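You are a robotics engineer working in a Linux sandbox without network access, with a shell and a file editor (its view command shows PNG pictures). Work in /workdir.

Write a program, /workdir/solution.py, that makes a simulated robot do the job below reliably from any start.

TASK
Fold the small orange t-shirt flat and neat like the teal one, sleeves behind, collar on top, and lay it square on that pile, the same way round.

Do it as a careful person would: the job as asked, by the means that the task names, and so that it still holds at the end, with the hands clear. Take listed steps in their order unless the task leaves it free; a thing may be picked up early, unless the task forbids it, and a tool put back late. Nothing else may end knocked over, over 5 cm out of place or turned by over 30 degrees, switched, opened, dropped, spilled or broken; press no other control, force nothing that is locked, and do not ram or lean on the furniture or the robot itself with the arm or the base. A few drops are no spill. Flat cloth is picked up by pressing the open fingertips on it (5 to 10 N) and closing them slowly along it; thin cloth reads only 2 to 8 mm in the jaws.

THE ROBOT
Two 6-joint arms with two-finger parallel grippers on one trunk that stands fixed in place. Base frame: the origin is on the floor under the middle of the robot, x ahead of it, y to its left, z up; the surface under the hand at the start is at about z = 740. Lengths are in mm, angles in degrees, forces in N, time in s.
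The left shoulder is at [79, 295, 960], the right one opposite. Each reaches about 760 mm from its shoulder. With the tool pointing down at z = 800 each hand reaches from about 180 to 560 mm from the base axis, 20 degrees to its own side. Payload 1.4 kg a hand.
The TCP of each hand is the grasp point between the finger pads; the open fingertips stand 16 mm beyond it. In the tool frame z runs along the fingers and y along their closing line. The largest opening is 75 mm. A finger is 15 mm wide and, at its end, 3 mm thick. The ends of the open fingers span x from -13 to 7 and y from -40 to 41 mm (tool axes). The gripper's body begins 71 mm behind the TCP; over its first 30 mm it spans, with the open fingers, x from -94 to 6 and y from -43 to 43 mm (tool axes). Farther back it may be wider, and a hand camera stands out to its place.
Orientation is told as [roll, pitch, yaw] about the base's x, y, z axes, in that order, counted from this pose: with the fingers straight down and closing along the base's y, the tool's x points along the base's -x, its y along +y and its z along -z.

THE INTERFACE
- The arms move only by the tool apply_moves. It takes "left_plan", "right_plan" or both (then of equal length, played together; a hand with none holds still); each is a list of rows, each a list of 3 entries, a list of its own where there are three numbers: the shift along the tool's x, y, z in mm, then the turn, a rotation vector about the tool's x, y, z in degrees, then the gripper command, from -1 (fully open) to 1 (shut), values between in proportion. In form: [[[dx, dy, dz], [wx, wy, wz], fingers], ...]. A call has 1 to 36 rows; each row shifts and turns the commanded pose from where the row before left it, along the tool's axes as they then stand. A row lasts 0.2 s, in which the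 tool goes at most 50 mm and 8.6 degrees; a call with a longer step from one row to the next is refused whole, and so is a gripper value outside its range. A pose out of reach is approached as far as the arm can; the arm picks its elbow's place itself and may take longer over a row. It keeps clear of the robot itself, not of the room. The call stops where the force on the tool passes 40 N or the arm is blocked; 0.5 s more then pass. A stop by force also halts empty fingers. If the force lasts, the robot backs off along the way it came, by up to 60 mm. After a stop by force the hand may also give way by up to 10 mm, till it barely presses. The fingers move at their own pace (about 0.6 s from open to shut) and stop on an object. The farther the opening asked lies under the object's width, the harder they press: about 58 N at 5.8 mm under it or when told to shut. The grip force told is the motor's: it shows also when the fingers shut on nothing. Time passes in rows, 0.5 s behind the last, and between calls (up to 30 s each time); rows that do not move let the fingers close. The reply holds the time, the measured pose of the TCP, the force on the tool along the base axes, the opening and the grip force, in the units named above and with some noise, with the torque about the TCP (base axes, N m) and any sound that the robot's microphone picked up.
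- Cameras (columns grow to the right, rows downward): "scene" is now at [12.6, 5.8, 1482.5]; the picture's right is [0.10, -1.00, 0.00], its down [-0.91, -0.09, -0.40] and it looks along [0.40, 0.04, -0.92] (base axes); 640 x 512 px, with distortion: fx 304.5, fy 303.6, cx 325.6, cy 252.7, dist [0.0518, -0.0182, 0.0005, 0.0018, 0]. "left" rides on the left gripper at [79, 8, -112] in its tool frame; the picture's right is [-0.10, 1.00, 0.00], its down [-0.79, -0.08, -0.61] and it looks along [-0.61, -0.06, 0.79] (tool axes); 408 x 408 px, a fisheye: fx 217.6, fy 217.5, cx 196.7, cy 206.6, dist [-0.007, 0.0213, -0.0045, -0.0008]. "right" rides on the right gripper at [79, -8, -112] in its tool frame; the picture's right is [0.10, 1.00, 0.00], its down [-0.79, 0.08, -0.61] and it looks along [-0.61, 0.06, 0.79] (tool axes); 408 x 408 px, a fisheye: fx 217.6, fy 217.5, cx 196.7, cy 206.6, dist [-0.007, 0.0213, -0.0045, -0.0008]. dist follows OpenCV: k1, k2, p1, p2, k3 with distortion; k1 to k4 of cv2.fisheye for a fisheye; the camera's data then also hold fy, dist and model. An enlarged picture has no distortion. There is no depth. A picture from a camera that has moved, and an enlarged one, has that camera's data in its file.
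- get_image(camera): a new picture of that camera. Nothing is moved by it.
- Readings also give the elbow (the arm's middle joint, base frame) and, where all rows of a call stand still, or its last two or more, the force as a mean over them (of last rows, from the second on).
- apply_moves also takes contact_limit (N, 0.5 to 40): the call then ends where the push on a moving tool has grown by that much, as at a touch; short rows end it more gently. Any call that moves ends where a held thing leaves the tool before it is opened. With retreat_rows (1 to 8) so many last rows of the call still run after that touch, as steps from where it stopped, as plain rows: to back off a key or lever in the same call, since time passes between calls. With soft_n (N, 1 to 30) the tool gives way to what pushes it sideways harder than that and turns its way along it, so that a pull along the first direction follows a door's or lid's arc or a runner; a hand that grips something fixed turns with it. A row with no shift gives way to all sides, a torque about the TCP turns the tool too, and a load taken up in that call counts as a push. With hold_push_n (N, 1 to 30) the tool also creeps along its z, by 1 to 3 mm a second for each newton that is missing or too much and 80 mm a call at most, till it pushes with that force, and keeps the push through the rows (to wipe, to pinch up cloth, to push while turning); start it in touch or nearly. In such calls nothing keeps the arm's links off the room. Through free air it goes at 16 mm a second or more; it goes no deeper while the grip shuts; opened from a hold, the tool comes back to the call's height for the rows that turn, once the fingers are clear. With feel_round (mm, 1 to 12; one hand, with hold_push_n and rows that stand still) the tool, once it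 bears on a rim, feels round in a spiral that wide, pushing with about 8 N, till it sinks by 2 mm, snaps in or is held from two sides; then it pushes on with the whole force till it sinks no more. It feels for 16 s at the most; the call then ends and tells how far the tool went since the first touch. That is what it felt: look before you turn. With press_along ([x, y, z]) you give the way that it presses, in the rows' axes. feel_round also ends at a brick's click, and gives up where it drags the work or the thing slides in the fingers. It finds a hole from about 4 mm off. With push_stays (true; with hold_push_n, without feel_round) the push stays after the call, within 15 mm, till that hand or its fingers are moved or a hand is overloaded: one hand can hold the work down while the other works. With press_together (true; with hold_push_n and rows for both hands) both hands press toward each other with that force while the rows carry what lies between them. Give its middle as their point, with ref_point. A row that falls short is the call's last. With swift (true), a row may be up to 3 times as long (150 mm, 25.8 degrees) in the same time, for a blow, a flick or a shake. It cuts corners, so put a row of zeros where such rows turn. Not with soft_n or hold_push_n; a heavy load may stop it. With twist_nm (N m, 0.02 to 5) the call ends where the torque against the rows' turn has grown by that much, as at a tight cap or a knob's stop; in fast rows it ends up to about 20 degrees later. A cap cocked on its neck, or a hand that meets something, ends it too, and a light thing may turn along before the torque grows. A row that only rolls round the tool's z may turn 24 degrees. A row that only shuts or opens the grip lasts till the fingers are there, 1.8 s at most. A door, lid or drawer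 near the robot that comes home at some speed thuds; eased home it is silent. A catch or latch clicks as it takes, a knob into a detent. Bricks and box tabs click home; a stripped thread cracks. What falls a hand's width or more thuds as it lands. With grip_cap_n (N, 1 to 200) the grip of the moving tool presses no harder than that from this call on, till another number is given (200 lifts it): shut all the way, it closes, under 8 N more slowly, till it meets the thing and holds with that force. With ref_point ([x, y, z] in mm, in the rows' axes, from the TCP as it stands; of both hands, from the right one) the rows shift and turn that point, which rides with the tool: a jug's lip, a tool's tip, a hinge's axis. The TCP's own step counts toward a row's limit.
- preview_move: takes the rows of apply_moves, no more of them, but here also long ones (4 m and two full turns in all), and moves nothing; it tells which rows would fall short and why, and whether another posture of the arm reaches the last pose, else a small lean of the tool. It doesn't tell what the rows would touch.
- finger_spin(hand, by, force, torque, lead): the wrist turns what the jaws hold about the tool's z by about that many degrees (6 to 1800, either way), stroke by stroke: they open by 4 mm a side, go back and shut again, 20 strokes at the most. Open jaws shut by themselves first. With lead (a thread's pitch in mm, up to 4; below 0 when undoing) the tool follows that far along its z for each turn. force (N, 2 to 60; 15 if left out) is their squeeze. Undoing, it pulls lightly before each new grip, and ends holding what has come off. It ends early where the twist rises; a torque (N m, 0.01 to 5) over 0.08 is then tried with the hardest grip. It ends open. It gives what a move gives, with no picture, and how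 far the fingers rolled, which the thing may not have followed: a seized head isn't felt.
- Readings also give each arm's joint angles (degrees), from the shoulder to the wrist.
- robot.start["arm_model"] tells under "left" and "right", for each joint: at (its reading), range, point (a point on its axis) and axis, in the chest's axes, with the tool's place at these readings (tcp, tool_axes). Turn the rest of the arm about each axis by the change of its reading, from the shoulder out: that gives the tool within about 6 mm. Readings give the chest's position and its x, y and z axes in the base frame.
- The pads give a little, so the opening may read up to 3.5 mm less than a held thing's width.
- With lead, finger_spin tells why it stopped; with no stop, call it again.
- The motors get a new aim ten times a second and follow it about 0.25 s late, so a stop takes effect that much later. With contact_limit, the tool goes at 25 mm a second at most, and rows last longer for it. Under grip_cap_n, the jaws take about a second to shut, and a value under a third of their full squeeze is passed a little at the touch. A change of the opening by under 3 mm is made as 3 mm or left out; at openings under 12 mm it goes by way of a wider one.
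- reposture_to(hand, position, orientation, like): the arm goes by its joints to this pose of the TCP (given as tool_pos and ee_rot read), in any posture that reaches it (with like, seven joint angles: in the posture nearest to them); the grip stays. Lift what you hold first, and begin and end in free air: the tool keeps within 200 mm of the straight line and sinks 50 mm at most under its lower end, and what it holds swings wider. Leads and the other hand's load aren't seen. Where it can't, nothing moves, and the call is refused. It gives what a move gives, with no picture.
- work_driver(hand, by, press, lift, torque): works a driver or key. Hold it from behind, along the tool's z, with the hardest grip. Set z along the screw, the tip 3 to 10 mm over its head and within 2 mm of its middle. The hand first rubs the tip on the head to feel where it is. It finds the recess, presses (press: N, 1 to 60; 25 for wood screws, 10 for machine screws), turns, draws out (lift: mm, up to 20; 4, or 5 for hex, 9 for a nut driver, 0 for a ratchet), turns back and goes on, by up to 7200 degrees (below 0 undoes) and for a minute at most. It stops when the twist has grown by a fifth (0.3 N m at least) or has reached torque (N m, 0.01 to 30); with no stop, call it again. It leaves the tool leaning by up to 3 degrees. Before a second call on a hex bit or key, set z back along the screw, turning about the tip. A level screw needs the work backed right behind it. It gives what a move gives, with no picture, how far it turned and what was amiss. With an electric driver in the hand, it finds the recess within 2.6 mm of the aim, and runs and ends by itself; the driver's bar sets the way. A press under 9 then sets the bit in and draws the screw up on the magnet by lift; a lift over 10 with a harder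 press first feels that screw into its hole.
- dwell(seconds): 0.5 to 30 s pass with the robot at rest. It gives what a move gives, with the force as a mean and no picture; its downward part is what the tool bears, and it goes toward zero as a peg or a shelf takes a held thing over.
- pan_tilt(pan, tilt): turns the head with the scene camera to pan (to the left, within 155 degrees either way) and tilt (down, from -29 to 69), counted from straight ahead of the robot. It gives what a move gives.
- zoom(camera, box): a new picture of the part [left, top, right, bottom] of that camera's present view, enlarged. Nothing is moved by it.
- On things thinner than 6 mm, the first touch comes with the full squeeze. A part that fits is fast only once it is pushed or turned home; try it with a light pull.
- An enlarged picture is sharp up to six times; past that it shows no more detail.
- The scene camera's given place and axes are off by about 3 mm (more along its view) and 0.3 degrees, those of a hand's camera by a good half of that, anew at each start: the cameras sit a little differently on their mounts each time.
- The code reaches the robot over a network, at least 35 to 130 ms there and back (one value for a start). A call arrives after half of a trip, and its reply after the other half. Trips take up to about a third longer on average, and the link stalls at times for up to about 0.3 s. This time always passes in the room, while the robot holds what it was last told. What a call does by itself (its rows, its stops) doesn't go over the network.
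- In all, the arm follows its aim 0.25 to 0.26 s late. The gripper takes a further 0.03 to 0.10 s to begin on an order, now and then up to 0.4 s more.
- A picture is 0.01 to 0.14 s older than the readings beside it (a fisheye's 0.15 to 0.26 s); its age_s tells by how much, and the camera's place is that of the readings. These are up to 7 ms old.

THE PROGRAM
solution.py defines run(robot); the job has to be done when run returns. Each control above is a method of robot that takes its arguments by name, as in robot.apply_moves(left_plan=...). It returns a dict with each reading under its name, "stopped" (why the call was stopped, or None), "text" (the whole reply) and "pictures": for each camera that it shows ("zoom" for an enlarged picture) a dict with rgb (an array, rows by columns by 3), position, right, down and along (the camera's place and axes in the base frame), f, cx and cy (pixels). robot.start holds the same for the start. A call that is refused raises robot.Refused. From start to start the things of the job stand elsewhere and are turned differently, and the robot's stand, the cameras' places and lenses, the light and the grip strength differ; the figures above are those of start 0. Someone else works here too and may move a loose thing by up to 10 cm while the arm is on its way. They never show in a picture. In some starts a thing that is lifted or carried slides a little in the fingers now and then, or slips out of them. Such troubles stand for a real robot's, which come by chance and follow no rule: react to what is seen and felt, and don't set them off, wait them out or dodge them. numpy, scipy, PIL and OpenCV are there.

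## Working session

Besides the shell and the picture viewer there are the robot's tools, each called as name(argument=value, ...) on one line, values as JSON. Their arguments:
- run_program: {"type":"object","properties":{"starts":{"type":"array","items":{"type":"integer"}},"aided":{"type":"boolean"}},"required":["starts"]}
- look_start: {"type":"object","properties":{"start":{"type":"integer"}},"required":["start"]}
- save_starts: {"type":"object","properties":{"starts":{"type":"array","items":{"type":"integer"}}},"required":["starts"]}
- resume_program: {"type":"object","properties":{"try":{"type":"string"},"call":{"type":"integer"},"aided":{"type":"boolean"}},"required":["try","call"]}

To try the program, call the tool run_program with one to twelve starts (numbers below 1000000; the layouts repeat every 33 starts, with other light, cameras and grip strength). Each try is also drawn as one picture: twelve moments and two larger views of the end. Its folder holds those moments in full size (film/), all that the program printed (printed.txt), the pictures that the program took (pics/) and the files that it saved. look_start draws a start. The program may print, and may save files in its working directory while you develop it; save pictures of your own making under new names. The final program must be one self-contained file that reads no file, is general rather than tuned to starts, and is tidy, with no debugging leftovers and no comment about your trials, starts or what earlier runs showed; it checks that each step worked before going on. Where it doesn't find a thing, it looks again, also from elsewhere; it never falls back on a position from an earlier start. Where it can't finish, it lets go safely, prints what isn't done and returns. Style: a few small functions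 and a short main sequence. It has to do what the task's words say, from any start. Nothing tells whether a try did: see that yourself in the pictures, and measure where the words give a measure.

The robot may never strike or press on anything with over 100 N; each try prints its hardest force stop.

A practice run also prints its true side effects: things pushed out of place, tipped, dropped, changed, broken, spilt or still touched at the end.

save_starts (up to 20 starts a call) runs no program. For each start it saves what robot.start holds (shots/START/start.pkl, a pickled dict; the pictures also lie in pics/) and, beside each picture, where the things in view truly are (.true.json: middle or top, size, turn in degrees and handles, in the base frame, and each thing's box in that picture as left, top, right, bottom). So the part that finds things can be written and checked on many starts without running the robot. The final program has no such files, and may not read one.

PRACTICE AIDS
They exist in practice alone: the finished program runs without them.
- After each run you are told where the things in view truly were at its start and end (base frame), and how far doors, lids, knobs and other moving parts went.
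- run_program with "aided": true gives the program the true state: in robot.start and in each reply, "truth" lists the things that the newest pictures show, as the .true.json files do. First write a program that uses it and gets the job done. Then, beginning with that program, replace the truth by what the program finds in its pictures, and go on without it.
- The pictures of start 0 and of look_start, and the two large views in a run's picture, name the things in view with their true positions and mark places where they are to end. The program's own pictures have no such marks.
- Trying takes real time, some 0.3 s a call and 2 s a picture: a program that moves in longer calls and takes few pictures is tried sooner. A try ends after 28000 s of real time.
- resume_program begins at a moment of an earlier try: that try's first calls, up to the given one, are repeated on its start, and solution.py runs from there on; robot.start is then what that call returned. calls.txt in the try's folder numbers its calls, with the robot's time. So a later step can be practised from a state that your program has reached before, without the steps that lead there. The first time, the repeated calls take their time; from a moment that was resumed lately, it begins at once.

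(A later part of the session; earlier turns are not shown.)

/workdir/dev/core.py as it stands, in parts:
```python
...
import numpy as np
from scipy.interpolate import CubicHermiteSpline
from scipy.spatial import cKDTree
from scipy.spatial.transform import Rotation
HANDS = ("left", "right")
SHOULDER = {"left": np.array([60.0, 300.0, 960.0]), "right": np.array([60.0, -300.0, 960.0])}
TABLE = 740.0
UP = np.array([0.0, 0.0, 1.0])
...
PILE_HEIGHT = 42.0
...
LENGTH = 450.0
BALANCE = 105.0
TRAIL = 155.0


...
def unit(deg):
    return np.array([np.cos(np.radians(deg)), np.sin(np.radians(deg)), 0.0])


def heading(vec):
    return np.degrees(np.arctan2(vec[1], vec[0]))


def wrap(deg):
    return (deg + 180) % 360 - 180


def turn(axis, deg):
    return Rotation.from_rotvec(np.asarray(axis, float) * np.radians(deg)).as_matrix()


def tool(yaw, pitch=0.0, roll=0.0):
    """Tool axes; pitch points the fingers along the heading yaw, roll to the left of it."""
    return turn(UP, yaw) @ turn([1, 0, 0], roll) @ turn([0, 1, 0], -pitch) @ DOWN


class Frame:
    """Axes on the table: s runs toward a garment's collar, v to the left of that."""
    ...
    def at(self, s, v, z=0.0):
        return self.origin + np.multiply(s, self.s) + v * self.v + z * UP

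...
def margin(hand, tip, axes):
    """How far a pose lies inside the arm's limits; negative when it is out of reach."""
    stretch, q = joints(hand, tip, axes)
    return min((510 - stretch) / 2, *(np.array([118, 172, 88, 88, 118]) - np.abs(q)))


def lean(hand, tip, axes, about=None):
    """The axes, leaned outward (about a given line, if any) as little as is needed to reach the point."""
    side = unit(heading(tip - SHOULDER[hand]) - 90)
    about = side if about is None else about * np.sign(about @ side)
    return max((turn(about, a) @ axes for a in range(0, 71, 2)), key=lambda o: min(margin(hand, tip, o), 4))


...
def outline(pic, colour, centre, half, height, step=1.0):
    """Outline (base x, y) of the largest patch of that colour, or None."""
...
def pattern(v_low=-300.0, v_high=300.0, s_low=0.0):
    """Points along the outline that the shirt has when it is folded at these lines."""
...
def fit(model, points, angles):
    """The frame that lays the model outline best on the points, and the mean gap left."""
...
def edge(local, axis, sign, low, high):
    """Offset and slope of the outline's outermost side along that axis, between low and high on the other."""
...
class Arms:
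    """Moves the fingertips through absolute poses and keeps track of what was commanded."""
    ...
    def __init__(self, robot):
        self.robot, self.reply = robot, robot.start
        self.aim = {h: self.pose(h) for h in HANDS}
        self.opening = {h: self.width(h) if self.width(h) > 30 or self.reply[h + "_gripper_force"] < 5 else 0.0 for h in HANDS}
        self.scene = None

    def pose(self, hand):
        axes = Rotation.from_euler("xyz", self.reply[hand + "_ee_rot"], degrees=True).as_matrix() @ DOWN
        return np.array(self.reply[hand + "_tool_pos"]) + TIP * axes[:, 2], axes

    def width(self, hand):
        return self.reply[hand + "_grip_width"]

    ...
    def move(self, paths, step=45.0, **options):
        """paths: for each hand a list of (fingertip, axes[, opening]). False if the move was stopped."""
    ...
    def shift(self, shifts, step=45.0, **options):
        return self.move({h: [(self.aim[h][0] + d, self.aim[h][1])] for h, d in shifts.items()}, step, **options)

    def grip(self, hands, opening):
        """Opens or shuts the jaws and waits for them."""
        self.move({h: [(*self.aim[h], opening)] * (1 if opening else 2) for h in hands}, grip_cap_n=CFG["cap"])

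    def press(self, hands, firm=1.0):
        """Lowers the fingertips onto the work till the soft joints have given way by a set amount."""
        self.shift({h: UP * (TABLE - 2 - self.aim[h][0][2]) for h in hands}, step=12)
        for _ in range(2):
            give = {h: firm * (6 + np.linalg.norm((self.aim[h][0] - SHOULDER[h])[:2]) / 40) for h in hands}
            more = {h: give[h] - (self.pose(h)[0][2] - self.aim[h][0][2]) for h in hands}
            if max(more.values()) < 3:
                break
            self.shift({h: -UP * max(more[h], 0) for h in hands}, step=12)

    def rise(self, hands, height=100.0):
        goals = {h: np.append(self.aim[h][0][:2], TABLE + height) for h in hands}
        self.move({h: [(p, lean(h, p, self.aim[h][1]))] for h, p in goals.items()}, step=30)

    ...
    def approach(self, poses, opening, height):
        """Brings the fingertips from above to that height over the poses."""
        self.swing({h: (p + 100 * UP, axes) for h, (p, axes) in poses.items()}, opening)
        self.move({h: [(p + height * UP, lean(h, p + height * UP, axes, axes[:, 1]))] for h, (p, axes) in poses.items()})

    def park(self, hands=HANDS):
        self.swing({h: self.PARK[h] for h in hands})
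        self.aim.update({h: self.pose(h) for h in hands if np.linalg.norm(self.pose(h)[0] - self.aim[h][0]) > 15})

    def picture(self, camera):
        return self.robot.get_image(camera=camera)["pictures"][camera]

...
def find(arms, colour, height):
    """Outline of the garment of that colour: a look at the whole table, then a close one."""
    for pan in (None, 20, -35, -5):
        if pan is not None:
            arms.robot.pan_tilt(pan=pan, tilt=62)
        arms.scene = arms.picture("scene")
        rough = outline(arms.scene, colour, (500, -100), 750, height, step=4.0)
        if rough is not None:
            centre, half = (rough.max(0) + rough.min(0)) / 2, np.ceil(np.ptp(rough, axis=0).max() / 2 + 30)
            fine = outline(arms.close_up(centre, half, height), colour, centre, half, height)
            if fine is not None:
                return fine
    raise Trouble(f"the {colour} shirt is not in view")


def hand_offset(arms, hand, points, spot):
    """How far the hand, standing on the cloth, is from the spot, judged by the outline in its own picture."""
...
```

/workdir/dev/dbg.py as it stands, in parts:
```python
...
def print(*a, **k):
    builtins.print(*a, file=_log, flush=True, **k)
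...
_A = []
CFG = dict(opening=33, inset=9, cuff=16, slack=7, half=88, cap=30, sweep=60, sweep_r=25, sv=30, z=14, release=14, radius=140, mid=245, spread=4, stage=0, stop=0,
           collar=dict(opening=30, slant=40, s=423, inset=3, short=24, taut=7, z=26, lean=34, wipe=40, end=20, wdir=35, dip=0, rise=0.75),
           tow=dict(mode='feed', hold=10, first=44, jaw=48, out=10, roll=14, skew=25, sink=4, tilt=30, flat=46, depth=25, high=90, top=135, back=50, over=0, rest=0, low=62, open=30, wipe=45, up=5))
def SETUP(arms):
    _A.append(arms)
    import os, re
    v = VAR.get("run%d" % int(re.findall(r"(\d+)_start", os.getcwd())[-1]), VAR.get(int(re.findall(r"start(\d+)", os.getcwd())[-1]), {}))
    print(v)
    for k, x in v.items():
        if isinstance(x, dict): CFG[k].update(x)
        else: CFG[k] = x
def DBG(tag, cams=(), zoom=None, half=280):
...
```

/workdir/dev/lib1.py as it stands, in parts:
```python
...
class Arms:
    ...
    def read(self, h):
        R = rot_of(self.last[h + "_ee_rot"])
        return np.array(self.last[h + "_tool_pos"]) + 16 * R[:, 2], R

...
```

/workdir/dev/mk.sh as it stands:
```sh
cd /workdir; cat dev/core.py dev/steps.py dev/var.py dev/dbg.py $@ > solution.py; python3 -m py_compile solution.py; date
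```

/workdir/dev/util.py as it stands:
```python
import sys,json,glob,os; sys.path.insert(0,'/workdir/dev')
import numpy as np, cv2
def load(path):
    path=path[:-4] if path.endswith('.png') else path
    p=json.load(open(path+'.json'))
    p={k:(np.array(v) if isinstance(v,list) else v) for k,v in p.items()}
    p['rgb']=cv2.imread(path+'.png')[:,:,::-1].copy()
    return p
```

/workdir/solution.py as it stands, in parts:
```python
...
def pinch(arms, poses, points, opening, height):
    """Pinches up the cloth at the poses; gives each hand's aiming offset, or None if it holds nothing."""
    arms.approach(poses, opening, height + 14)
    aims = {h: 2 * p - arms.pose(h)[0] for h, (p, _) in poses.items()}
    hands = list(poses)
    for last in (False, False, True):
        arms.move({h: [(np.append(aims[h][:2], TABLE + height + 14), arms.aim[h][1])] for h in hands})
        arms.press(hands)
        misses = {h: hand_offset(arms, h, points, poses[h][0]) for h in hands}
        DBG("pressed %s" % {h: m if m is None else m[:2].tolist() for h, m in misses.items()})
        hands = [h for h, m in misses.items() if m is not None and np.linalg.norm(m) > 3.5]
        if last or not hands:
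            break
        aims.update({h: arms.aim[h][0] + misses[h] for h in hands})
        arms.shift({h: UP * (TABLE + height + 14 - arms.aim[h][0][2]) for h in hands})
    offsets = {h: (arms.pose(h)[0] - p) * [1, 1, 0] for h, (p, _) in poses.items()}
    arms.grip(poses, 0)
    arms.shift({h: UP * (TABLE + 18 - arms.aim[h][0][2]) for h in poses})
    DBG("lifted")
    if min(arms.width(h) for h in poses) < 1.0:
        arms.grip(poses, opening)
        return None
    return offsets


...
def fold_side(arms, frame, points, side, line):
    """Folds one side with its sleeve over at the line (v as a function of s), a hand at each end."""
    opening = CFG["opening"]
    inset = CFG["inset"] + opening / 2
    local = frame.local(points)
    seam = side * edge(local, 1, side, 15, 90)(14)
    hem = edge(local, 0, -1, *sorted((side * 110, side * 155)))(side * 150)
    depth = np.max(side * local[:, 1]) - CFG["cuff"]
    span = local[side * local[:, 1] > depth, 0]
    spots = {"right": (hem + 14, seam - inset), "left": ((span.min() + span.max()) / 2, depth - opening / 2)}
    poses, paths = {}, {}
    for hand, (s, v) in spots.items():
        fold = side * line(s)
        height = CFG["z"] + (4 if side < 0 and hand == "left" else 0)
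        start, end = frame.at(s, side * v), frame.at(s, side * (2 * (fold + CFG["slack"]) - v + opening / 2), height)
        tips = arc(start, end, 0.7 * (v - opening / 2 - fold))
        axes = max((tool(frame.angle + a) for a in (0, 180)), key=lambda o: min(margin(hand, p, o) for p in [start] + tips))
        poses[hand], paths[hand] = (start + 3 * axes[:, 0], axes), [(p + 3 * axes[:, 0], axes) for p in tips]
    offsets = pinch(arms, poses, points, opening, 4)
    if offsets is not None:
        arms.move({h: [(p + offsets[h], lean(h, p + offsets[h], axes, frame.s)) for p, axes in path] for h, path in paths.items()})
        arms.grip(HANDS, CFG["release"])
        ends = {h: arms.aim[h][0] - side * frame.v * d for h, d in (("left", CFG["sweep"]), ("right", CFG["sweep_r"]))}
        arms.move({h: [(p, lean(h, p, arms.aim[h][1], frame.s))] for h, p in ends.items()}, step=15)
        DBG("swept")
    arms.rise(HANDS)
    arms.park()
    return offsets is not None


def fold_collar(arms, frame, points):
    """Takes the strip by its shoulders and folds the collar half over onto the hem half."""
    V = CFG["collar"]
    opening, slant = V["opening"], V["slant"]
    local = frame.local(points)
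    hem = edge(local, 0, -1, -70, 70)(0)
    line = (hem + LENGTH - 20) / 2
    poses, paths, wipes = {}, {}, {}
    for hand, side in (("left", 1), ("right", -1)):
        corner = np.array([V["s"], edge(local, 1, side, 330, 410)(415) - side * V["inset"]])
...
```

View /workdir/dev/a.png

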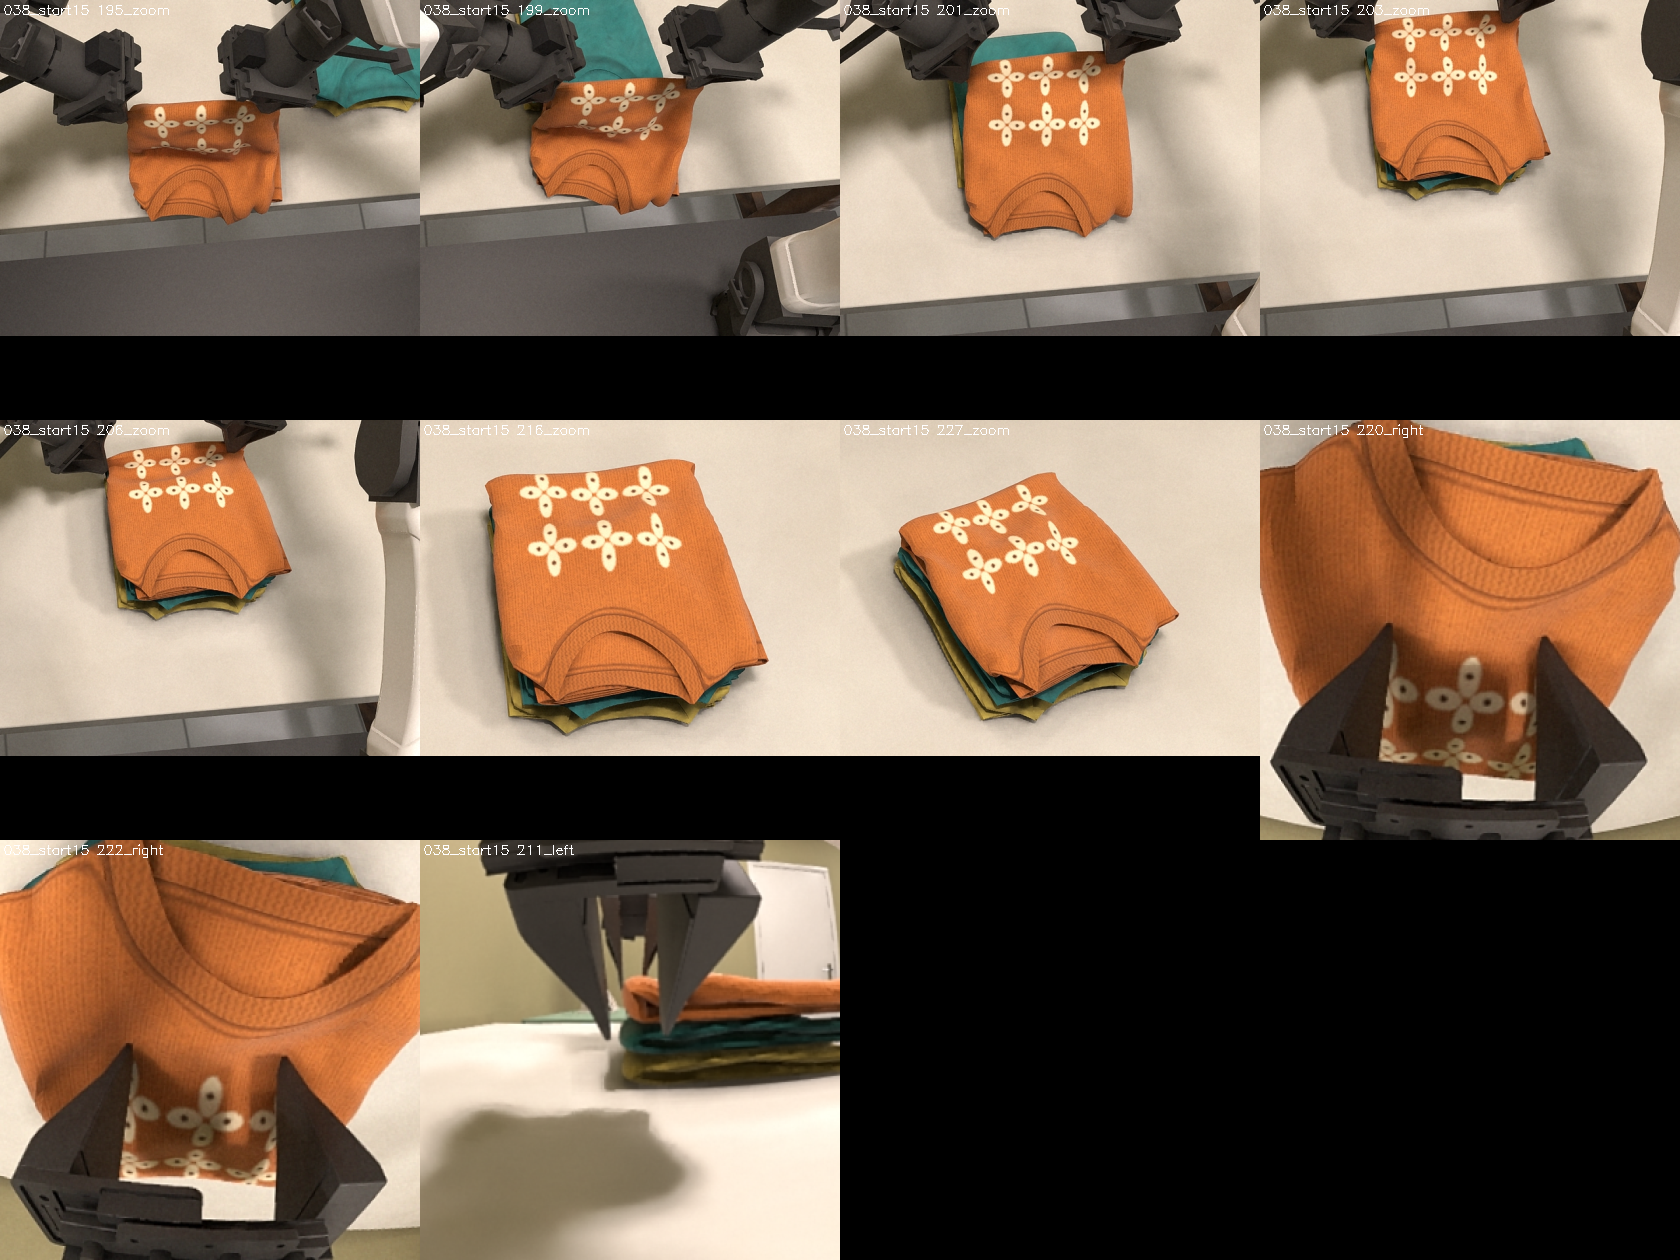

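```bash
cd /workdir/dev; cp steps.py steps_tow.py; python3 - <<'EOF'
s=open('core.py').read()
s=s.replace('from scipy.interpolate import CubicHermiteSpline\n','').replace('BALANCE = 105.0\nTRAIL = 155.0\n','')
s=s.replace('''        self.scene = None

''','''        self.scene, self.drifts = None, []

''')
s=s.replace('''    def press(self, hands, firm=1.0):''','''    def press(self, hands, firm=1.0, height=0.0):''').replace('UP * (TABLE - 2 - self.aim[h][0][2]) for h in hands}, step=12)','UP * (TABLE + height - 2 - self.aim[h][0][2]) for h in hands}, step=12)')
s=s.replace('''                return fine
''','''                return fine + arms.drift()
''')
s=s.replace('''    def picture(self, camera):''','''    def drift(self):
        """How far the hands found the cloth from where the scene camera puts it."""
        return np.mean(self.drifts, 0) if self.drifts else np.zeros(2)

    def picture(self, camera):''')
open('core.py','w').write(s)
EOF
cat > steps.py <<'EOF'

# ---------------------------------------------------------------- handling the cloth

def slide(arms, frame, goal, spots, points, spread=0.0, low=(-np.inf, -np.inf), height=0.0):
    """Presses the hands on a thing and slides it from one frame to the other, keeping its outline beyond low."""
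    hands, swing = list(spots), wrap(goal.angle - frame.angle)
    middle = np.mean(list(spots.values()), 0)
    start, end = frame.at(*middle, height), goal.at(*middle, height)
    shares = np.linspace(0, 1, int(max(abs(swing) / 7, np.linalg.norm(end - start) / 25, 2)) + 2)
    centres = [start + t * (end - start) for t in shares]
    for t, centre in zip(shares[1:], centres[1:]):
        centre[:2] = np.maximum(centre[:2], low - ((points - start[:2]) @ turn(UP, swing * t)[:2, :2].T).min(0))
    paths = {}
    for hand, spot in spots.items():
        arm = frame.at(*spot, height) - start
        tips = [c + turn(UP, swing * t) @ (arm + spread * min(4 * t, 1) * unit(heading(arm))) for c, t in zip(centres, shares)]
        yaw = heading(tips[len(tips) // 2] - SHOULDER[hand]) - swing / 2
        paths[hand] = [(p, lean(hand, p, tool(yaw + swing * t), unit(yaw + swing * t + 90) if height else None)) for p, t in zip(tips, shares)]
    arms.approach({h: p[0] for h, p in paths.items()}, 75 if height else 0, 35)
    arms.press(hands, CFG["firm"] if height else 0.7, height)
    DBG("slide")
    arms.move({h: [(np.append(p[:2], arms.aim[h][0][2]), axes) for p, axes in path[1:]] for h, path in paths.items()})
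    lag = {h: (arms.aim[h][0] - arms.pose(h)[0]) * [1, 1, 0] for h in hands}
    arms.shift(lag, step=20)
    DBG("slid")
    arms.shift({h: 30 * UP - lag[h] for h in hands}, step=20)
    arms.rise(hands, height + 100)
    arms.park(hands)


def pinch(arms, poses, opening, height, points=None):
    """Pinches up the cloth at the poses, guided by the hand cameras if its outline is given.

    Gives each hand's aiming offset, or None if a hand holds nothing."""
    arms.approach(poses, opening, height + 14)
    aims = {h: 2 * p - arms.pose(h)[0] for h, (p, _) in poses.items()}
    hands, drift = list(poses), arms.drift()
    for last in (False, False, True):
        arms.move({h: [(np.append(aims[h][:2], TABLE + height + 14), arms.aim[h][1])] for h in hands})
        arms.press(hands)
        offsets = {h: (arms.pose(h)[0] - p) * [1, 1, 0] for h, (p, _) in poses.items()}
        misses = {h: -offsets[h] if points is None else hand_offset(arms, h, points, poses[h][0]) for h in hands}
        DBG("pressed %s" % {h: m if m is None else m[:2].round().tolist() for h, m in misses.items()})
        if points is not None:
            arms.drifts += [drift + (offsets[h] + m)[:2] for h, m in misses.items() if m is not None and (last or np.linalg.norm(m) <= 3.5)]
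        hands = [h for h, m in misses.items() if m is not None and np.linalg.norm(m) > 3.5]
        if last or not hands:
            break
        aims.update({h: arms.aim[h][0] + misses[h] for h in hands})
        arms.shift({h: UP * (TABLE + height + 14 - arms.aim[h][0][2]) for h in hands})
    if points is None: DBG("blind", cams=HANDS)
    arms.grip(poses, 0)
    arms.shift({h: UP * (TABLE + 18 - arms.aim[h][0][2]) for h in poses})
    DBG("lifted %s" % arms.drift().round(1))
    if min(arms.width(h) for h in poses) < 1.0:
        arms.grip(poses, opening)
        return None
    return offsets


def arc(start, end, rise, count=12, roundness=2.0):
    """Points on an arch from start to end: a flattened half circle, or more pointed if less round."""
    turns = np.linspace(0, np.pi, count + 1)[1:]
    heights = rise * (1 - np.abs(np.cos(turns)) ** roundness) ** (1 / roundness) + 8 * (turns < 2)
    return [start + (end - start) * (1 - np.cos(t)) / 2 + z * UP for t, z in zip(turns, heights)]


def fold_side(arms, frame, points, side, line):
    """Folds one side with its sleeve over at the line (v as a function of s), a hand at each end."""
    opening = CFG["opening"]
    inset = CFG["inset"] + opening / 2
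    local = frame.local(points)
    seam = side * edge(local, 1, side, 15, 90)(14)
    hem = edge(local, 0, -1, *sorted((side * 110, side * 155)))(side * 150)
    depth = np.max(side * local[:, 1]) - CFG["cuff"]
    span = local[side * local[:, 1] > depth, 0]
    spots = {"right": (hem + 14, seam - inset), "left": ((span.min() + span.max()) / 2, depth - opening / 2)}
    poses, paths = {}, {}
    for hand, (s, v) in spots.items():
        fold = side * line(s)
        height = CFG["z"] + (4 if side < 0 and hand == "left" else 0)
        start, end = frame.at(s, side * v), frame.at(s, side * (2 * (fold + CFG["slack"]) - v + opening / 2), height)
        tips = arc(start, end, 0.7 * (v - opening / 2 - fold))
        axes = max((tool(frame.angle + a) for a in (0, 180)), key=lambda o: min(margin(hand, p, o) for p in [start] + tips))
        poses[hand], paths[hand] = (start + 3 * axes[:, 0], axes), [(p + 3 * axes[:, 0], axes) for p in tips]
    offsets = pinch(arms, poses, opening, 4, points)
    if offsets is not None:
        arms.move({h: [(p + offsets[h], lean(h, p + offsets[h], axes, frame.s)) for p, axes in path] for h, path in paths.items()})
        DBG("over")
        arms.grip(HANDS, CFG["release"])
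        ends = {h: arms.aim[h][0] - side * frame.v * d for h, d in (("left", CFG["sweep"]), ("right", CFG["sweep_r"]))}
        arms.move({h: [(p, lean(h, p, arms.aim[h][1], frame.s))] for h, p in ends.items()}, step=15)
    arms.rise(HANDS)
    arms.park()
    return offsets is not None


def fold_collar(arms, frame, points, deeper):
    """Takes the strip by its shoulders and folds the collar half over onto the hem half."""
    V = CFG["collar"]
    opening, slant = V["opening"], V["slant"]
    local = frame.local(points)
    hem = edge(local, 0, -1, -70, 70)(0)
    line = (hem + LENGTH - 20) / 2
    poses, paths, wipes = {}, {}, {}
    for hand, side in (("left", 1), ("right", -1)):
        out = unit(side * slant)[:2]
        corner = np.array([V["s"], edge(local, 1, side, 330, 410)(415) - side * V["inset"]]) - deeper * out
        middle, inner = corner - out * opening / 2, corner - out * opening
        start, end = frame.at(*middle), frame.at(2 * line - inner[0] + V["short"], inner[1] + side * V["taut"], V["z"])
        path = []
        for t, p in zip(np.linspace(0, 1, 21), [start] + arc(start, end, V["rise"] * (inner[0] - line), 20, V["round"])):
            yaw = frame.angle - side * (90 - np.interp(t, [0, 0.5, 1], [slant, 0, -V["end"]]))
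            towards = frame.angle - side * np.interp(t, [0, 0.4], [90 - slant, 90])
            axes = turn(unit(towards - 90), V["lean"]) @ tool(yaw)
            axes = lean(hand, p, axes, None if t else axes[:, 1])
            path.append((p + 3 * axes[:, 0], axes))
        poses[hand], paths[hand] = path[0], path[1:]
        wipes[hand] = -V["wipe"] * unit(frame.angle - side * V["wdir"]) - V["dip"] * UP
    offsets = pinch(arms, poses, opening, 7)
    if offsets is not None:
        arms.move(paths)
        DBG("over", zoom=frame.at(110, 0), half=170)
        arms.grip(HANDS, 14)
        ends = {h: arms.aim[h][0] + wipes[h] for h in HANDS}
        arms.move({h: [(p, lean(h, p, arms.aim[h][1]))] for h, p in ends.items()}, step=15)
    arms.rise(HANDS)
    arms.park()
    return offsets is not None


def rectangle(points, angle):
    """Frame at the middle of a folded shirt, its s along the long sides and nearest to the angle, and its size."""
    turned = cv2.minAreaRect(points.astype(np.float32))[2]
    frame = Frame(points.mean(0), angle + (turned - angle + 45) % 90 - 45)
    left, right = (edge(frame.local(points), 1, side, -65, 75) for side in (1, -1))
    frame = Frame(frame.at(0, (left(0) + right(0)) / 2), frame.angle + np.degrees(np.arctan((left[1] + right[1]) / 2)))
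    local = frame.local(points)
    return Frame(frame.at((local[:, 0].max() + local[:, 0].min()) / 2, 0), frame.angle), np.ptp(local, axis=0)


def corner_pose(hand, tip, angle, inward):
    """Pose of a hand on a corner of the packet's fold: closing across the fold, leaning away from the other hand."""
    side = 1 if hand == "left" else -1
    options = [(abs(a) + b + c, turn(unit(angle - 90), b) @ tool(angle - side * (90 - c), inward + a))
               for a in range(-12, 13, 3) for b in range(0, 31, 5) for c in (0, 10, 20)]
    axes = min(options, key=lambda o: o[0] + 20 * max(0, 4 - margin(hand, tip, o[1])))[1]
    return tip + 3 * axes[:, 0], axes


def carry(arms, points, pile, length, deeper):
    """Takes the packet by the corners of its fold and draws it up onto the pile, its collar end trailing."""
    V = CFG["two"]
    box = rectangle(points, 0)[0]
    local = box.local(points)
    fold = edge(local, 0, 1, -70, 70)
    left, right = (edge(local, 1, side, 30, 95)(95) - side * V["inset"] for side in (1, -1))
    spots = {h: box.at(fold(v) + V["out"] - deeper - V["opening"] / 2, v) for h, v in (("left", left), ("right", right))}
    start = Frame((spots["left"] + spots["right"]) / 2, heading(spots["left"] - spots["right"]) - 90)
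    end, span = Frame(pile.at(length / 2 - V["short"], 0), pile.angle), (left - right) / 2 + V["taut"]

    def through(frame, way, leans):
        return {h: [corner_pose(h, frame.at(s, side * span, z), frame.angle, inward) for s, z in way]
                for h, side, inward in zip(HANDS, (1, -1), leans)}

    held = pinch(arms, {h: corner_pose(h, spots[h], box.angle, inward) for h, inward in zip(HANDS, (38, 25))}, V["opening"], 20) is not None
    if held:
        H = V["h"]
        arms.move(through(start, [(-15, 55), (-45, 95), (22 - H, H)], (38, 25)), step=20)
        ready = min(end.local(start.at(22 - H, 0))[0], -length)
        arms.move(through(end, [(ready, H)], (48, 18)), step=20)
        DBG("across", zoom=end.at(-250, 0), half=200)
        arms.move(through(end, [(-160, H), (-100, H), (-35, H), (-17, H - 24), (-5, H - 48), (0, V["z"])], (48, 18)), step=20)
        DBG("down")
        arms.grip(HANDS, 24)
        arms.shift({h: side * 35 * end.v + 12 * end.s + 12 * UP for h, side in zip(HANDS, (1, -1))}, step=12)
    arms.rise(HANDS, 170)
    arms.park()
    return held


def move_pile(arms, colour, height, goal, near):
    """Slides the pile till its top shirt, of that colour, lies at the goal; gives that shirt's frame and size."""
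    for attempt in range(4):
        points = find(arms, colour, height - 6)
        frame, size = rectangle(points, 0)
        print(colour, frame.origin.round(), round(frame.angle, 1), size.round())
        if attempt == 3 or (np.linalg.norm(frame.origin - goal.origin) < near and abs(frame.angle - goal.angle) < 10):
            return frame, size
        slide(arms, frame, Frame(goal.origin, goal.angle + 0.2 * (goal.angle - frame.angle)), {"right": (0, 0)}, points, height=height)


def report(frame, points, tag):
    local = frame.local(points)
    a = (250, 400) if local[:, 0].min() > 100 else (20, 240)
    print(tag, "frame", frame.origin[:2].round(), round(frame.angle, 1), "v+", edge(local, 1, 1, *a)(a).round(), "v-", edge(local, 1, -1, *a)(a).round(), "ext", local.min(0).round(), local.max(0).round())


def run(robot):
    arms = Arms(robot)
    SETUP(arms)
    robot.pan_tilt(pan=-5, tilt=62)
    half, stage = CFG["half"], CFG["stage"]
    if stage: arms.rise(HANDS, 220)
    arms.park()
    pile_y = find(arms, "teal", 36)[:, 1].max()
    if stage <= 0:
        points = find(arms, "orange", 3)
        frame, gap = fit(pattern(), points, range(0, 360, 30))
        y_hem = max(-175, pile_y + 50)
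        goal = Frame((495, y_hem), 90)
        swing = wrap(goal.angle - frame.angle)
        d = CFG["radius"] * unit(90 - swing / 2 - frame.angle)[:2]
        slide(arms, frame, goal, {"left": (CFG["mid"], 0) + d, "right": (CFG["mid"], 0) - d}, points, CFG["spread"], (-np.inf, pile_y + 30))
        points = find(arms, "orange", 3)
        frame, gap = fit(pattern(), points, [goal.angle]); print("gap", gap); report(frame, points, "turned")
        if not fold_side(arms, frame, points, 1, lambda s: half): return
        points = find(arms, "orange", 4)
        frame, gap = fit(pattern(v_high=half), points, [90]); report(frame, points, "near")
        slide(arms, frame, Frame((330, y_hem), 90), {"left": (340, CFG["sv"]), "right": (70, CFG["sv"])}, points)
        points = find(arms, "orange", 4)
        frame, gap = fit(pattern(v_high=half), points, [90]); report(frame, points, "slid")
        near = edge(frame.local(points), 1, 1, 20, 400)
        if not fold_side(arms, frame, points, -1, near - 2 * half): return
    if stage <= 1:
        points = find(arms, "orange", 7)
        frame, gap = fit(pattern(-half, half), points, [90]); report(frame, points, "strip")
        slide(arms, frame, Frame((220, 10), -2), {"left": (380, 0), "right": (50, 0)}, points, 2, (215, pile_y + 30))
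    if stage <= 2:
        for deeper in (0, 6, 12):
            points = find(arms, "orange", 7)
            frame, gap = fit(pattern(-half, half), points, [0]); report(frame, points, "radial")
            if fold_collar(arms, frame, points, deeper): break
        else: return
    if CFG["stop"]: return
    home = rectangle(find(arms, "teal", 36), 0)[0]
    pile, size = move_pile(arms, "teal", PILE_HEIGHT, Frame((455, -228), np.clip(home.angle, -5, 10)), 18)
    for deeper in (0, 6, 12):
        points = find(arms, "orange", 14)
        box, dims = rectangle(points, 0)
        print("packet", box.origin.round(), round(box.angle, 1), dims.round())
        if carry(arms, points, pile, size[0], deeper): break
    else: return
    points = find(arms, "orange", PILE_HEIGHT + 18)
    box, dims = rectangle(points, 0)
    print("LAID", pile.local(box.origin).round(), round(box.angle - pile.angle, 1), dims.round(), pile.local(points).min(0).round(), pile.local(points).max(0).round())
    box, dims = move_pile(arms, "orange", PILE_HEIGHT + 22, home, 25)
    print("HOME", home.local(box.origin).round(), round(box.angle - home.angle, 1), dims.round())
EOF
python3 - <<'EOF'
s=open('dbg.py').read()
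a=s.index('CFG = dict('); b=s.index('def SETUP')
s=s[:a]+'''CFG = dict(opening=33, inset=9, cuff=16, slack=7, half=86, cap=30, sweep=60, sweep_r=25, sv=30, z=14, release=14, radius=140, mid=245, spread=4, stage=0, stop=0, firm=0.7,
           collar=dict(opening=33, slant=50, s=427, inset=-2, short=24, taut=8, z=26, lean=34, wipe=40, end=20, wdir=35, dip=0, rise=0.75, round=2.0),
           two=dict(opening=33, out=3, inset=15, taut=3, z=58, h=130, short=12))
'''+s[b:]
open('dbg.py','w').write(s)
EOF
cat > var.py <<'EOF'
_T = dict(rise=1.0, round=1.25)
VAR = {0: {}, 2: dict(collar=_T), 5: dict(collar=dict(inset=-6, taut=5)), 6: dict(collar=dict(inset=-6, taut=5, **_T)),
       11: dict(collar=_T), 14: {}, 16: dict(collar=dict(inset=-6, taut=5, **_T)), 18: dict(collar=dict(inset=-6, taut=5)),
       21: {}, 24: dict(collar=_T, firm=0.5), 25: dict(collar=dict(inset=-6, taut=5, **_T), firm=0.5), 32: dict(collar=dict(inset=-6, taut=5), firm=0.5)}
EOF
bash mk.sh; cat > t8.py <<'EOF'
from util import *
from core import *
exec(open('steps.py').read())
for f,c,h in (('038_start15/pics/216','orange',60),('038_start15/pics/227','orange',58),('036_start15/pics/156','orange',14),('036_start15/pics/143','teal',36),('028_start0/pics/162','teal',36)):
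    p=load(glob.glob('/workdir/runs/'+f+'*.png')[0])
    d=p['along']+p['right']*(p['rgb'].shape[1]/2-p['cx'])/p['f']+p['down']*(p['rgb'].shape[0]/2-p['cy'])/p['f']; c0=p['position']+d*(740+h-p['position'][2])/d[2]
    fr,s=rectangle(outline(p,c,c0,200,h),0); print(f,fr.origin.round(),round(fr.angle,1),s.round())
EOF
python3 t8.py
```

```text
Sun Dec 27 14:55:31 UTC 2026
038_start15/pics/216 [ 447. -230.  740.] 0.2 [233. 202.]
038_start15/pics/227 [ 544. -384.  740.] 18.8 [231. 205.]
036_start15/pics/156 [314.   6. 740.] -1.6 [230. 191.]
036_start15/pics/143 [ 541. -338.  740.] 11.1 [218. 188.]
028_start0/pics/162 [ 444. -384.  740.] 24.1 [219. 189.]
```

run_program(starts=[0,2,5,6,11,14,16,18,21,24,25,32])

```text
start 0: the program ran to its end; ended at 359 s after 254 calls; force stops 0; side effects: child pile was pushed out of place; picture: runs/039_start0/film.png
truly, at the start (base frame, mm): small orange t-shirt middle [445.0, 68.0, 742.0], its own corners (two of the hem, then the upper outer ends) [[697.0, 201.0, 742.0], [652.0, -129.0, 742.0], [297.0, -167.0, 743.0], [366.0, 333.0, 743.0]], the middle of its top edge [244.0, 95.0, 742.0], 100% lying open; folded teal t-shirt middle [449.0, -390.0, 771.0], turned 114.0 degrees; folded yellow t-shirt middle [436.0, -386.0, 750.0], turned 112.0 degrees
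truly, at the end (base frame, mm): small orange t-shirt middle [465.0, -278.0, 793.0], its own corners (two of the hem, then the upper outer ends) [[374.0, -350.0, 806.0], [337.0, -272.0, 793.0], [461.0, -325.0, 808.0], [455.0, -315.0, 798.0]], the middle of its top edge [386.0, -325.0, 795.0], 29% lying open

start 2: the program ran to its end; ended at 250 s after 182 calls; force stops 0; side effects: none; picture: runs/039_start2/film.png
truly, at the start (base frame, mm): small orange t-shirt middle [428.0, 81.0, 742.0], its own corners (two of the hem, then the upper outer ends) [[642.0, 269.0, 742.0], [675.0, -62.0, 742.0], [338.0, -181.0, 743.0], [289.0, 321.0, 743.0]], the middle of its top edge [226.0, 62.0, 742.0], 100% lying open; folded teal t-shirt middle [430.0, -476.0, 771.0], turned 121.0 degrees; folded yellow t-shirt middle [418.0, -471.0, 750.0], turned 119.0 degrees
truly, at the end (base frame, mm): small orange t-shirt middle [443.0, -454.0, 794.0], its own corners (two of the hem, then the upper outer ends) [[366.0, -555.0, 793.0], [319.0, -470.0, 795.0], [463.0, -442.0, 786.0], [479.0, -512.0, 790.0]], the middle of its top edge [359.0, -493.0, 788.0], 29% lying open; folded yellow t-shirt middle [420.0, -500.0, 750.0], turned 122.0 degrees; folded teal t-shirt middle [428.0, -453.0, 771.0], turned 122.0 degrees

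start 5: the program ran to its end; ended at 250 s after 188 calls; force stops 0; side effects: none; picture: runs/039_start5/film.png
truly, at the start (base frame, mm): small orange t-shirt middle [420.0, -47.0, 742.0], its own corners (two of the hem, then the upper outer ends) [[676.0, 78.0, 742.0], [620.0, -250.0, 742.0], [265.0, -277.0, 743.0], [349.0, 221.0, 743.0]], the middle of its top edge [220.0, -13.0, 742.0], 100% lying open; folded teal t-shirt middle [420.0, -565.0, 771.0], turned 110.0 degrees; folded yellow t-shirt middle [407.0, -564.0, 750.0], turned 107.0 degrees
truly, at the end (base frame, mm): small orange t-shirt middle [438.0, -550.0, 795.0], its own corners (two of the hem, then the upper outer ends) [[364.0, -601.0, 794.0], [333.0, -513.0, 789.0], [443.0, -617.0, 805.0], [434.0, -620.0, 791.0]], the middle of its top edge [324.0, -550.0, 785.0], 28% lying open; folded yellow t-shirt middle [398.0, -594.0, 750.0], turned 103.0 degrees; folded teal t-shirt middle [424.0, -544.0, 771.0], turned 108.0 degrees

start 6: the program ran to its end; ended at 291 s after 210 calls; force stops 0; side effects: none; picture: runs/039_start6/film.png
truly, at the start (base frame, mm): small orange t-shirt middle [498.0, 158.0, 742.0], its own corners (two of the hem, then the upper outer ends) [[737.0, 314.0, 742.0], [722.0, -18.0, 742.0], [372.0, -89.0, 743.0], [394.0, 415.0, 743.0]], the middle of its top edge [295.0, 167.0, 742.0], 100% lying open; folded teal t-shirt middle [442.0, -287.0, 771.0], turned 61.0 degrees; folded yellow t-shirt middle [438.0, -280.0, 750.0], turned 58.0 degrees
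truly, at the end (base frame, mm): small orange t-shirt middle [456.0, -268.0, 793.0], its own corners (two of the hem, then the upper outer ends) [[336.0, -245.0, 798.0], [364.0, -180.0, 800.0], [467.0, -287.0, 787.0], [432.0, -343.0, 755.0]], the middle of its top edge [376.0, -231.0, 797.0], 31% lying open

start 11: the program ran to its end; ended at 200 s after 141 calls; force stops 0; side effects: none; picture: runs/039_start11/film.png
truly, at the start (base frame, mm): small orange t-shirt middle [427.0, -14.0, 742.0], its own corners (two of the hem, then the upper outer ends) [[623.0, 193.0, 742.0], [686.0, -134.0, 742.0], [362.0, -284.0, 743.0], [267.0, 212.0, 743.0]], the middle of its top edge [228.0, -53.0, 742.0], 100% lying open; folded teal t-shirt middle [333.0, -455.0, 771.0], turned 109.0 degrees; folded yellow t-shirt middle [320.0, -454.0, 750.0], turned 107.0 degrees
truly, at the end (base frame, mm): small orange t-shirt middle [391.0, 99.0, 747.0], its own corners (two of the hem, then the upper outer ends) [[256.0, -74.0, 766.0], [206.0, -35.0, 768.0], [510.0, 123.0, 754.0], [449.0, 214.0, 765.0]], the middle of its top edge [515.0, 253.0, 742.0], 51% lying open; folded teal t-shirt middle [333.0, -455.0, 771.0], turned 109.0 degrees; folded yellow t-shirt middle [320.0, -454.0, 750.0], turned 107.0 degrees

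start 14: the program ran to its end; ended at 275 s after 208 calls; force stops 0; side effects: child pile was pushed out of place; picture: runs/039_start14/film.png
truly, at the start (base frame, mm): small orange t-shirt middle [447.0, -19.0, 742.0], its own corners (two of the hem, then the upper outer ends) [[712.0, 86.0, 742.0], [631.0, -237.0, 742.0], [274.0, -235.0, 743.0], [398.0, 254.0, 743.0]], the middle of its top edge [250.0, 31.0, 742.0], 100% lying open; folded teal t-shirt middle [444.0, -491.0, 771.0], turned 67.0 degrees; folded yellow t-shirt middle [439.0, -484.0, 750.0], turned 65.0 degrees
truly, at the end (base frame, mm): small orange t-shirt middle [465.0, -266.0, 795.0], its own corners (two of the hem, then the upper outer ends) [[355.0, -271.0, 792.0], [352.0, -226.0, 795.0], [482.0, -267.0, 792.0], [514.0, -344.0, 791.0]], the middle of its top edge [363.0, -268.0, 793.0], 28% lying open

start 16: the program ran to its end; ended at 262 s after 201 calls; force stops 0; side effects: none; picture: runs/039_start16/film.png
truly, at the start (base frame, mm): small orange t-shirt middle [443.0, 90.0, 742.0], its own corners (two of the hem, then the upper outer ends) [[679.0, 249.0, 742.0], [669.0, -83.0, 742.0], [321.0, -159.0, 743.0], [336.0, 346.0, 743.0]], the middle of its top edge [240.0, 96.0, 742.0], 100% lying open; folded teal t-shirt middle [436.0, -288.0, 771.0], turned 101.0 degrees; folded yellow t-shirt middle [422.0, -289.0, 750.0], turned 98.0 degrees
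truly, at the end (base frame, mm): small orange t-shirt middle [450.0, -258.0, 790.0], its own corners (two of the hem, then the upper outer ends) [[363.0, -276.0, 791.0], [359.0, -208.0, 789.0], [451.0, -262.0, 795.0], [407.0, -345.0, 762.0]], the middle of its top edge [349.0, -248.0, 784.0], 30% lying open

start 18: the program ran to its end; ended at 271 s after 191 calls; force stops 0; side effects: child pile was pushed out of place; picture: runs/039_start18/film.png
truly, at the start (base frame, mm): small orange t-shirt middle [445.0, 132.0, 742.0], its own corners (two of the hem, then the upper outer ends) [[654.0, 326.0, 742.0], [695.0, -5.0, 742.0], [362.0, -133.0, 743.0], [300.0, 368.0, 743.0]], the middle of its top edge [244.0, 107.0, 742.0], 100% lying open; folded teal t-shirt middle [355.0, -295.0, 771.0], turned 78.0 degrees; folded yellow t-shirt middle [347.0, -282.0, 750.0], turned 76.0 degrees
truly, at the end (base frame, mm): small orange t-shirt middle [484.0, 14.0, 747.0], its own corners (two of the hem, then the upper outer ends) [[261.0, -29.0, 765.0], [260.0, 25.0, 759.0], [568.0, -20.0, 753.0], [590.0, 73.0, 762.0]], the middle of its top edge [682.0, 20.0, 742.0], 50% lying open

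start 21: the program ran to its end; ended at 95 s after 73 calls; force stops 0; side effects: none; picture: runs/039_start21/film.png
truly, at the start (base frame, mm): small orange t-shirt middle [403.0, 85.0, 742.0], its own corners (two of the hem, then the upper outer ends) [[595.0, 296.0, 742.0], [664.0, -29.0, 742.0], [344.0, -186.0, 743.0], [238.0, 307.0, 743.0]], the middle of its top edge [205.0, 42.0, 742.0], 100% lying open; folded teal t-shirt middle [444.0, -333.0, 771.0], turned 122.0 degrees; folded yellow t-shirt middle [432.0, -328.0, 750.0], turned 119.0 degrees
truly, at the end (base frame, mm): small orange t-shirt middle [376.0, 79.0, 745.0], its own corners (two of the hem, then the upper outer ends) [[506.0, -149.0, 742.0], [328.0, -149.0, 759.0], [371.0, 174.0, 759.0], [573.0, 200.0, 747.0]], the middle of its top edge [339.0, 280.0, 742.0], 76% lying open

start 24: the program ran to its end; ended at 278 s after 200 calls; force stops 0; side effects: child pile was pushed out of place; child pile was pushed out of place; picture: runs/039_start24/film.png
truly, at the start (base frame, mm): small orange t-shirt middle [487.0, -34.0, 742.0], its own corners (two of the hem, then the upper outer ends) [[698.0, 158.0, 742.0], [736.0, -173.0, 742.0], [401.0, -298.0, 743.0], [344.0, 204.0, 743.0]], the middle of its top edge [285.0, -57.0, 742.0], 100% lying open
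truly, at the end (base frame, mm): small orange t-shirt middle [453.0, -411.0, 794.0], its own corners (two of the hem, then the upper outer ends) [[342.0, -435.0, 792.0], [327.0, -400.0, 799.0], [477.0, -440.0, 801.0], [419.0, -481.0, 794.0]], the middle of its top edge [363.0, -412.0, 798.0], 29% lying open; folded yellow t-shirt middle [425.0, -452.0, 750.0], turned 87.0 degrees; folded teal t-shirt middle [439.0, -392.0, 771.0], turned 94.0 degrees

start 25: the program ran to its end; ended at 336 s after 252 calls; force stops 0; side effects: none; picture: runs/039_start25/film.png
truly, at the start (base frame, mm): small orange t-shirt middle [511.0, -51.0, 742.0], its own corners (two of the hem, then the upper outer ends) [[764.0, 81.0, 742.0], [717.0, -249.0, 742.0], [362.0, -285.0, 743.0], [433.0, 215.0, 743.0]], the middle of its top edge [310.0, -23.0, 742.0], 100% lying open; folded teal t-shirt middle [558.0, -482.0, 771.0], turned 110.0 degrees; folded yellow t-shirt middle [545.0, -480.0, 750.0], turned 107.0 degrees
truly, at the end (base frame, mm): small orange t-shirt middle [491.0, -503.0, 780.0], its own corners (two of the hem, then the upper outer ends) [[403.0, -544.0, 764.0], [385.0, -494.0, 758.0], [464.0, -482.0, 781.0], [493.0, -545.0, 757.0]], the middle of its top edge [421.0, -530.0, 753.0], 26% lying open

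start 32: the program ran to its end; ended at 102 s after 79 calls; force stops 0; side effects: none; picture: runs/039_start32/film.png
truly, at the start (base frame, mm): small orange t-shirt middle [429.0, -59.0, 742.0], its own corners (two of the hem, then the upper outer ends) [[671.0, 92.0, 742.0], [649.0, -240.0, 742.0], [297.0, -303.0, 743.0], [331.0, 201.0, 743.0]], the middle of its top edge [227.0, -45.0, 742.0], 100% lying open; folded teal t-shirt middle [307.0, -510.0, 771.0], turned 87.0 degrees; folded yellow t-shirt middle [297.0, -498.0, 750.0], turned 84.0 degrees
truly, at the end (base frame, mm): small orange t-shirt middle [367.0, 64.0, 745.0], its own corners (two of the hem, then the upper outer ends) [[501.0, -160.0, 742.0], [330.0, -160.0, 765.0], [367.0, 155.0, 758.0], [569.0, 185.0, 742.0]], the middle of its top edge [325.0, 265.0, 742.0], 76% lying open; folded teal t-shirt middle [307.0, -510.0, 771.0], turned 87.0 degrees; folded yellow t-shirt middle [297.0, -498.0, 750.0], turned 84.0 degrees
```

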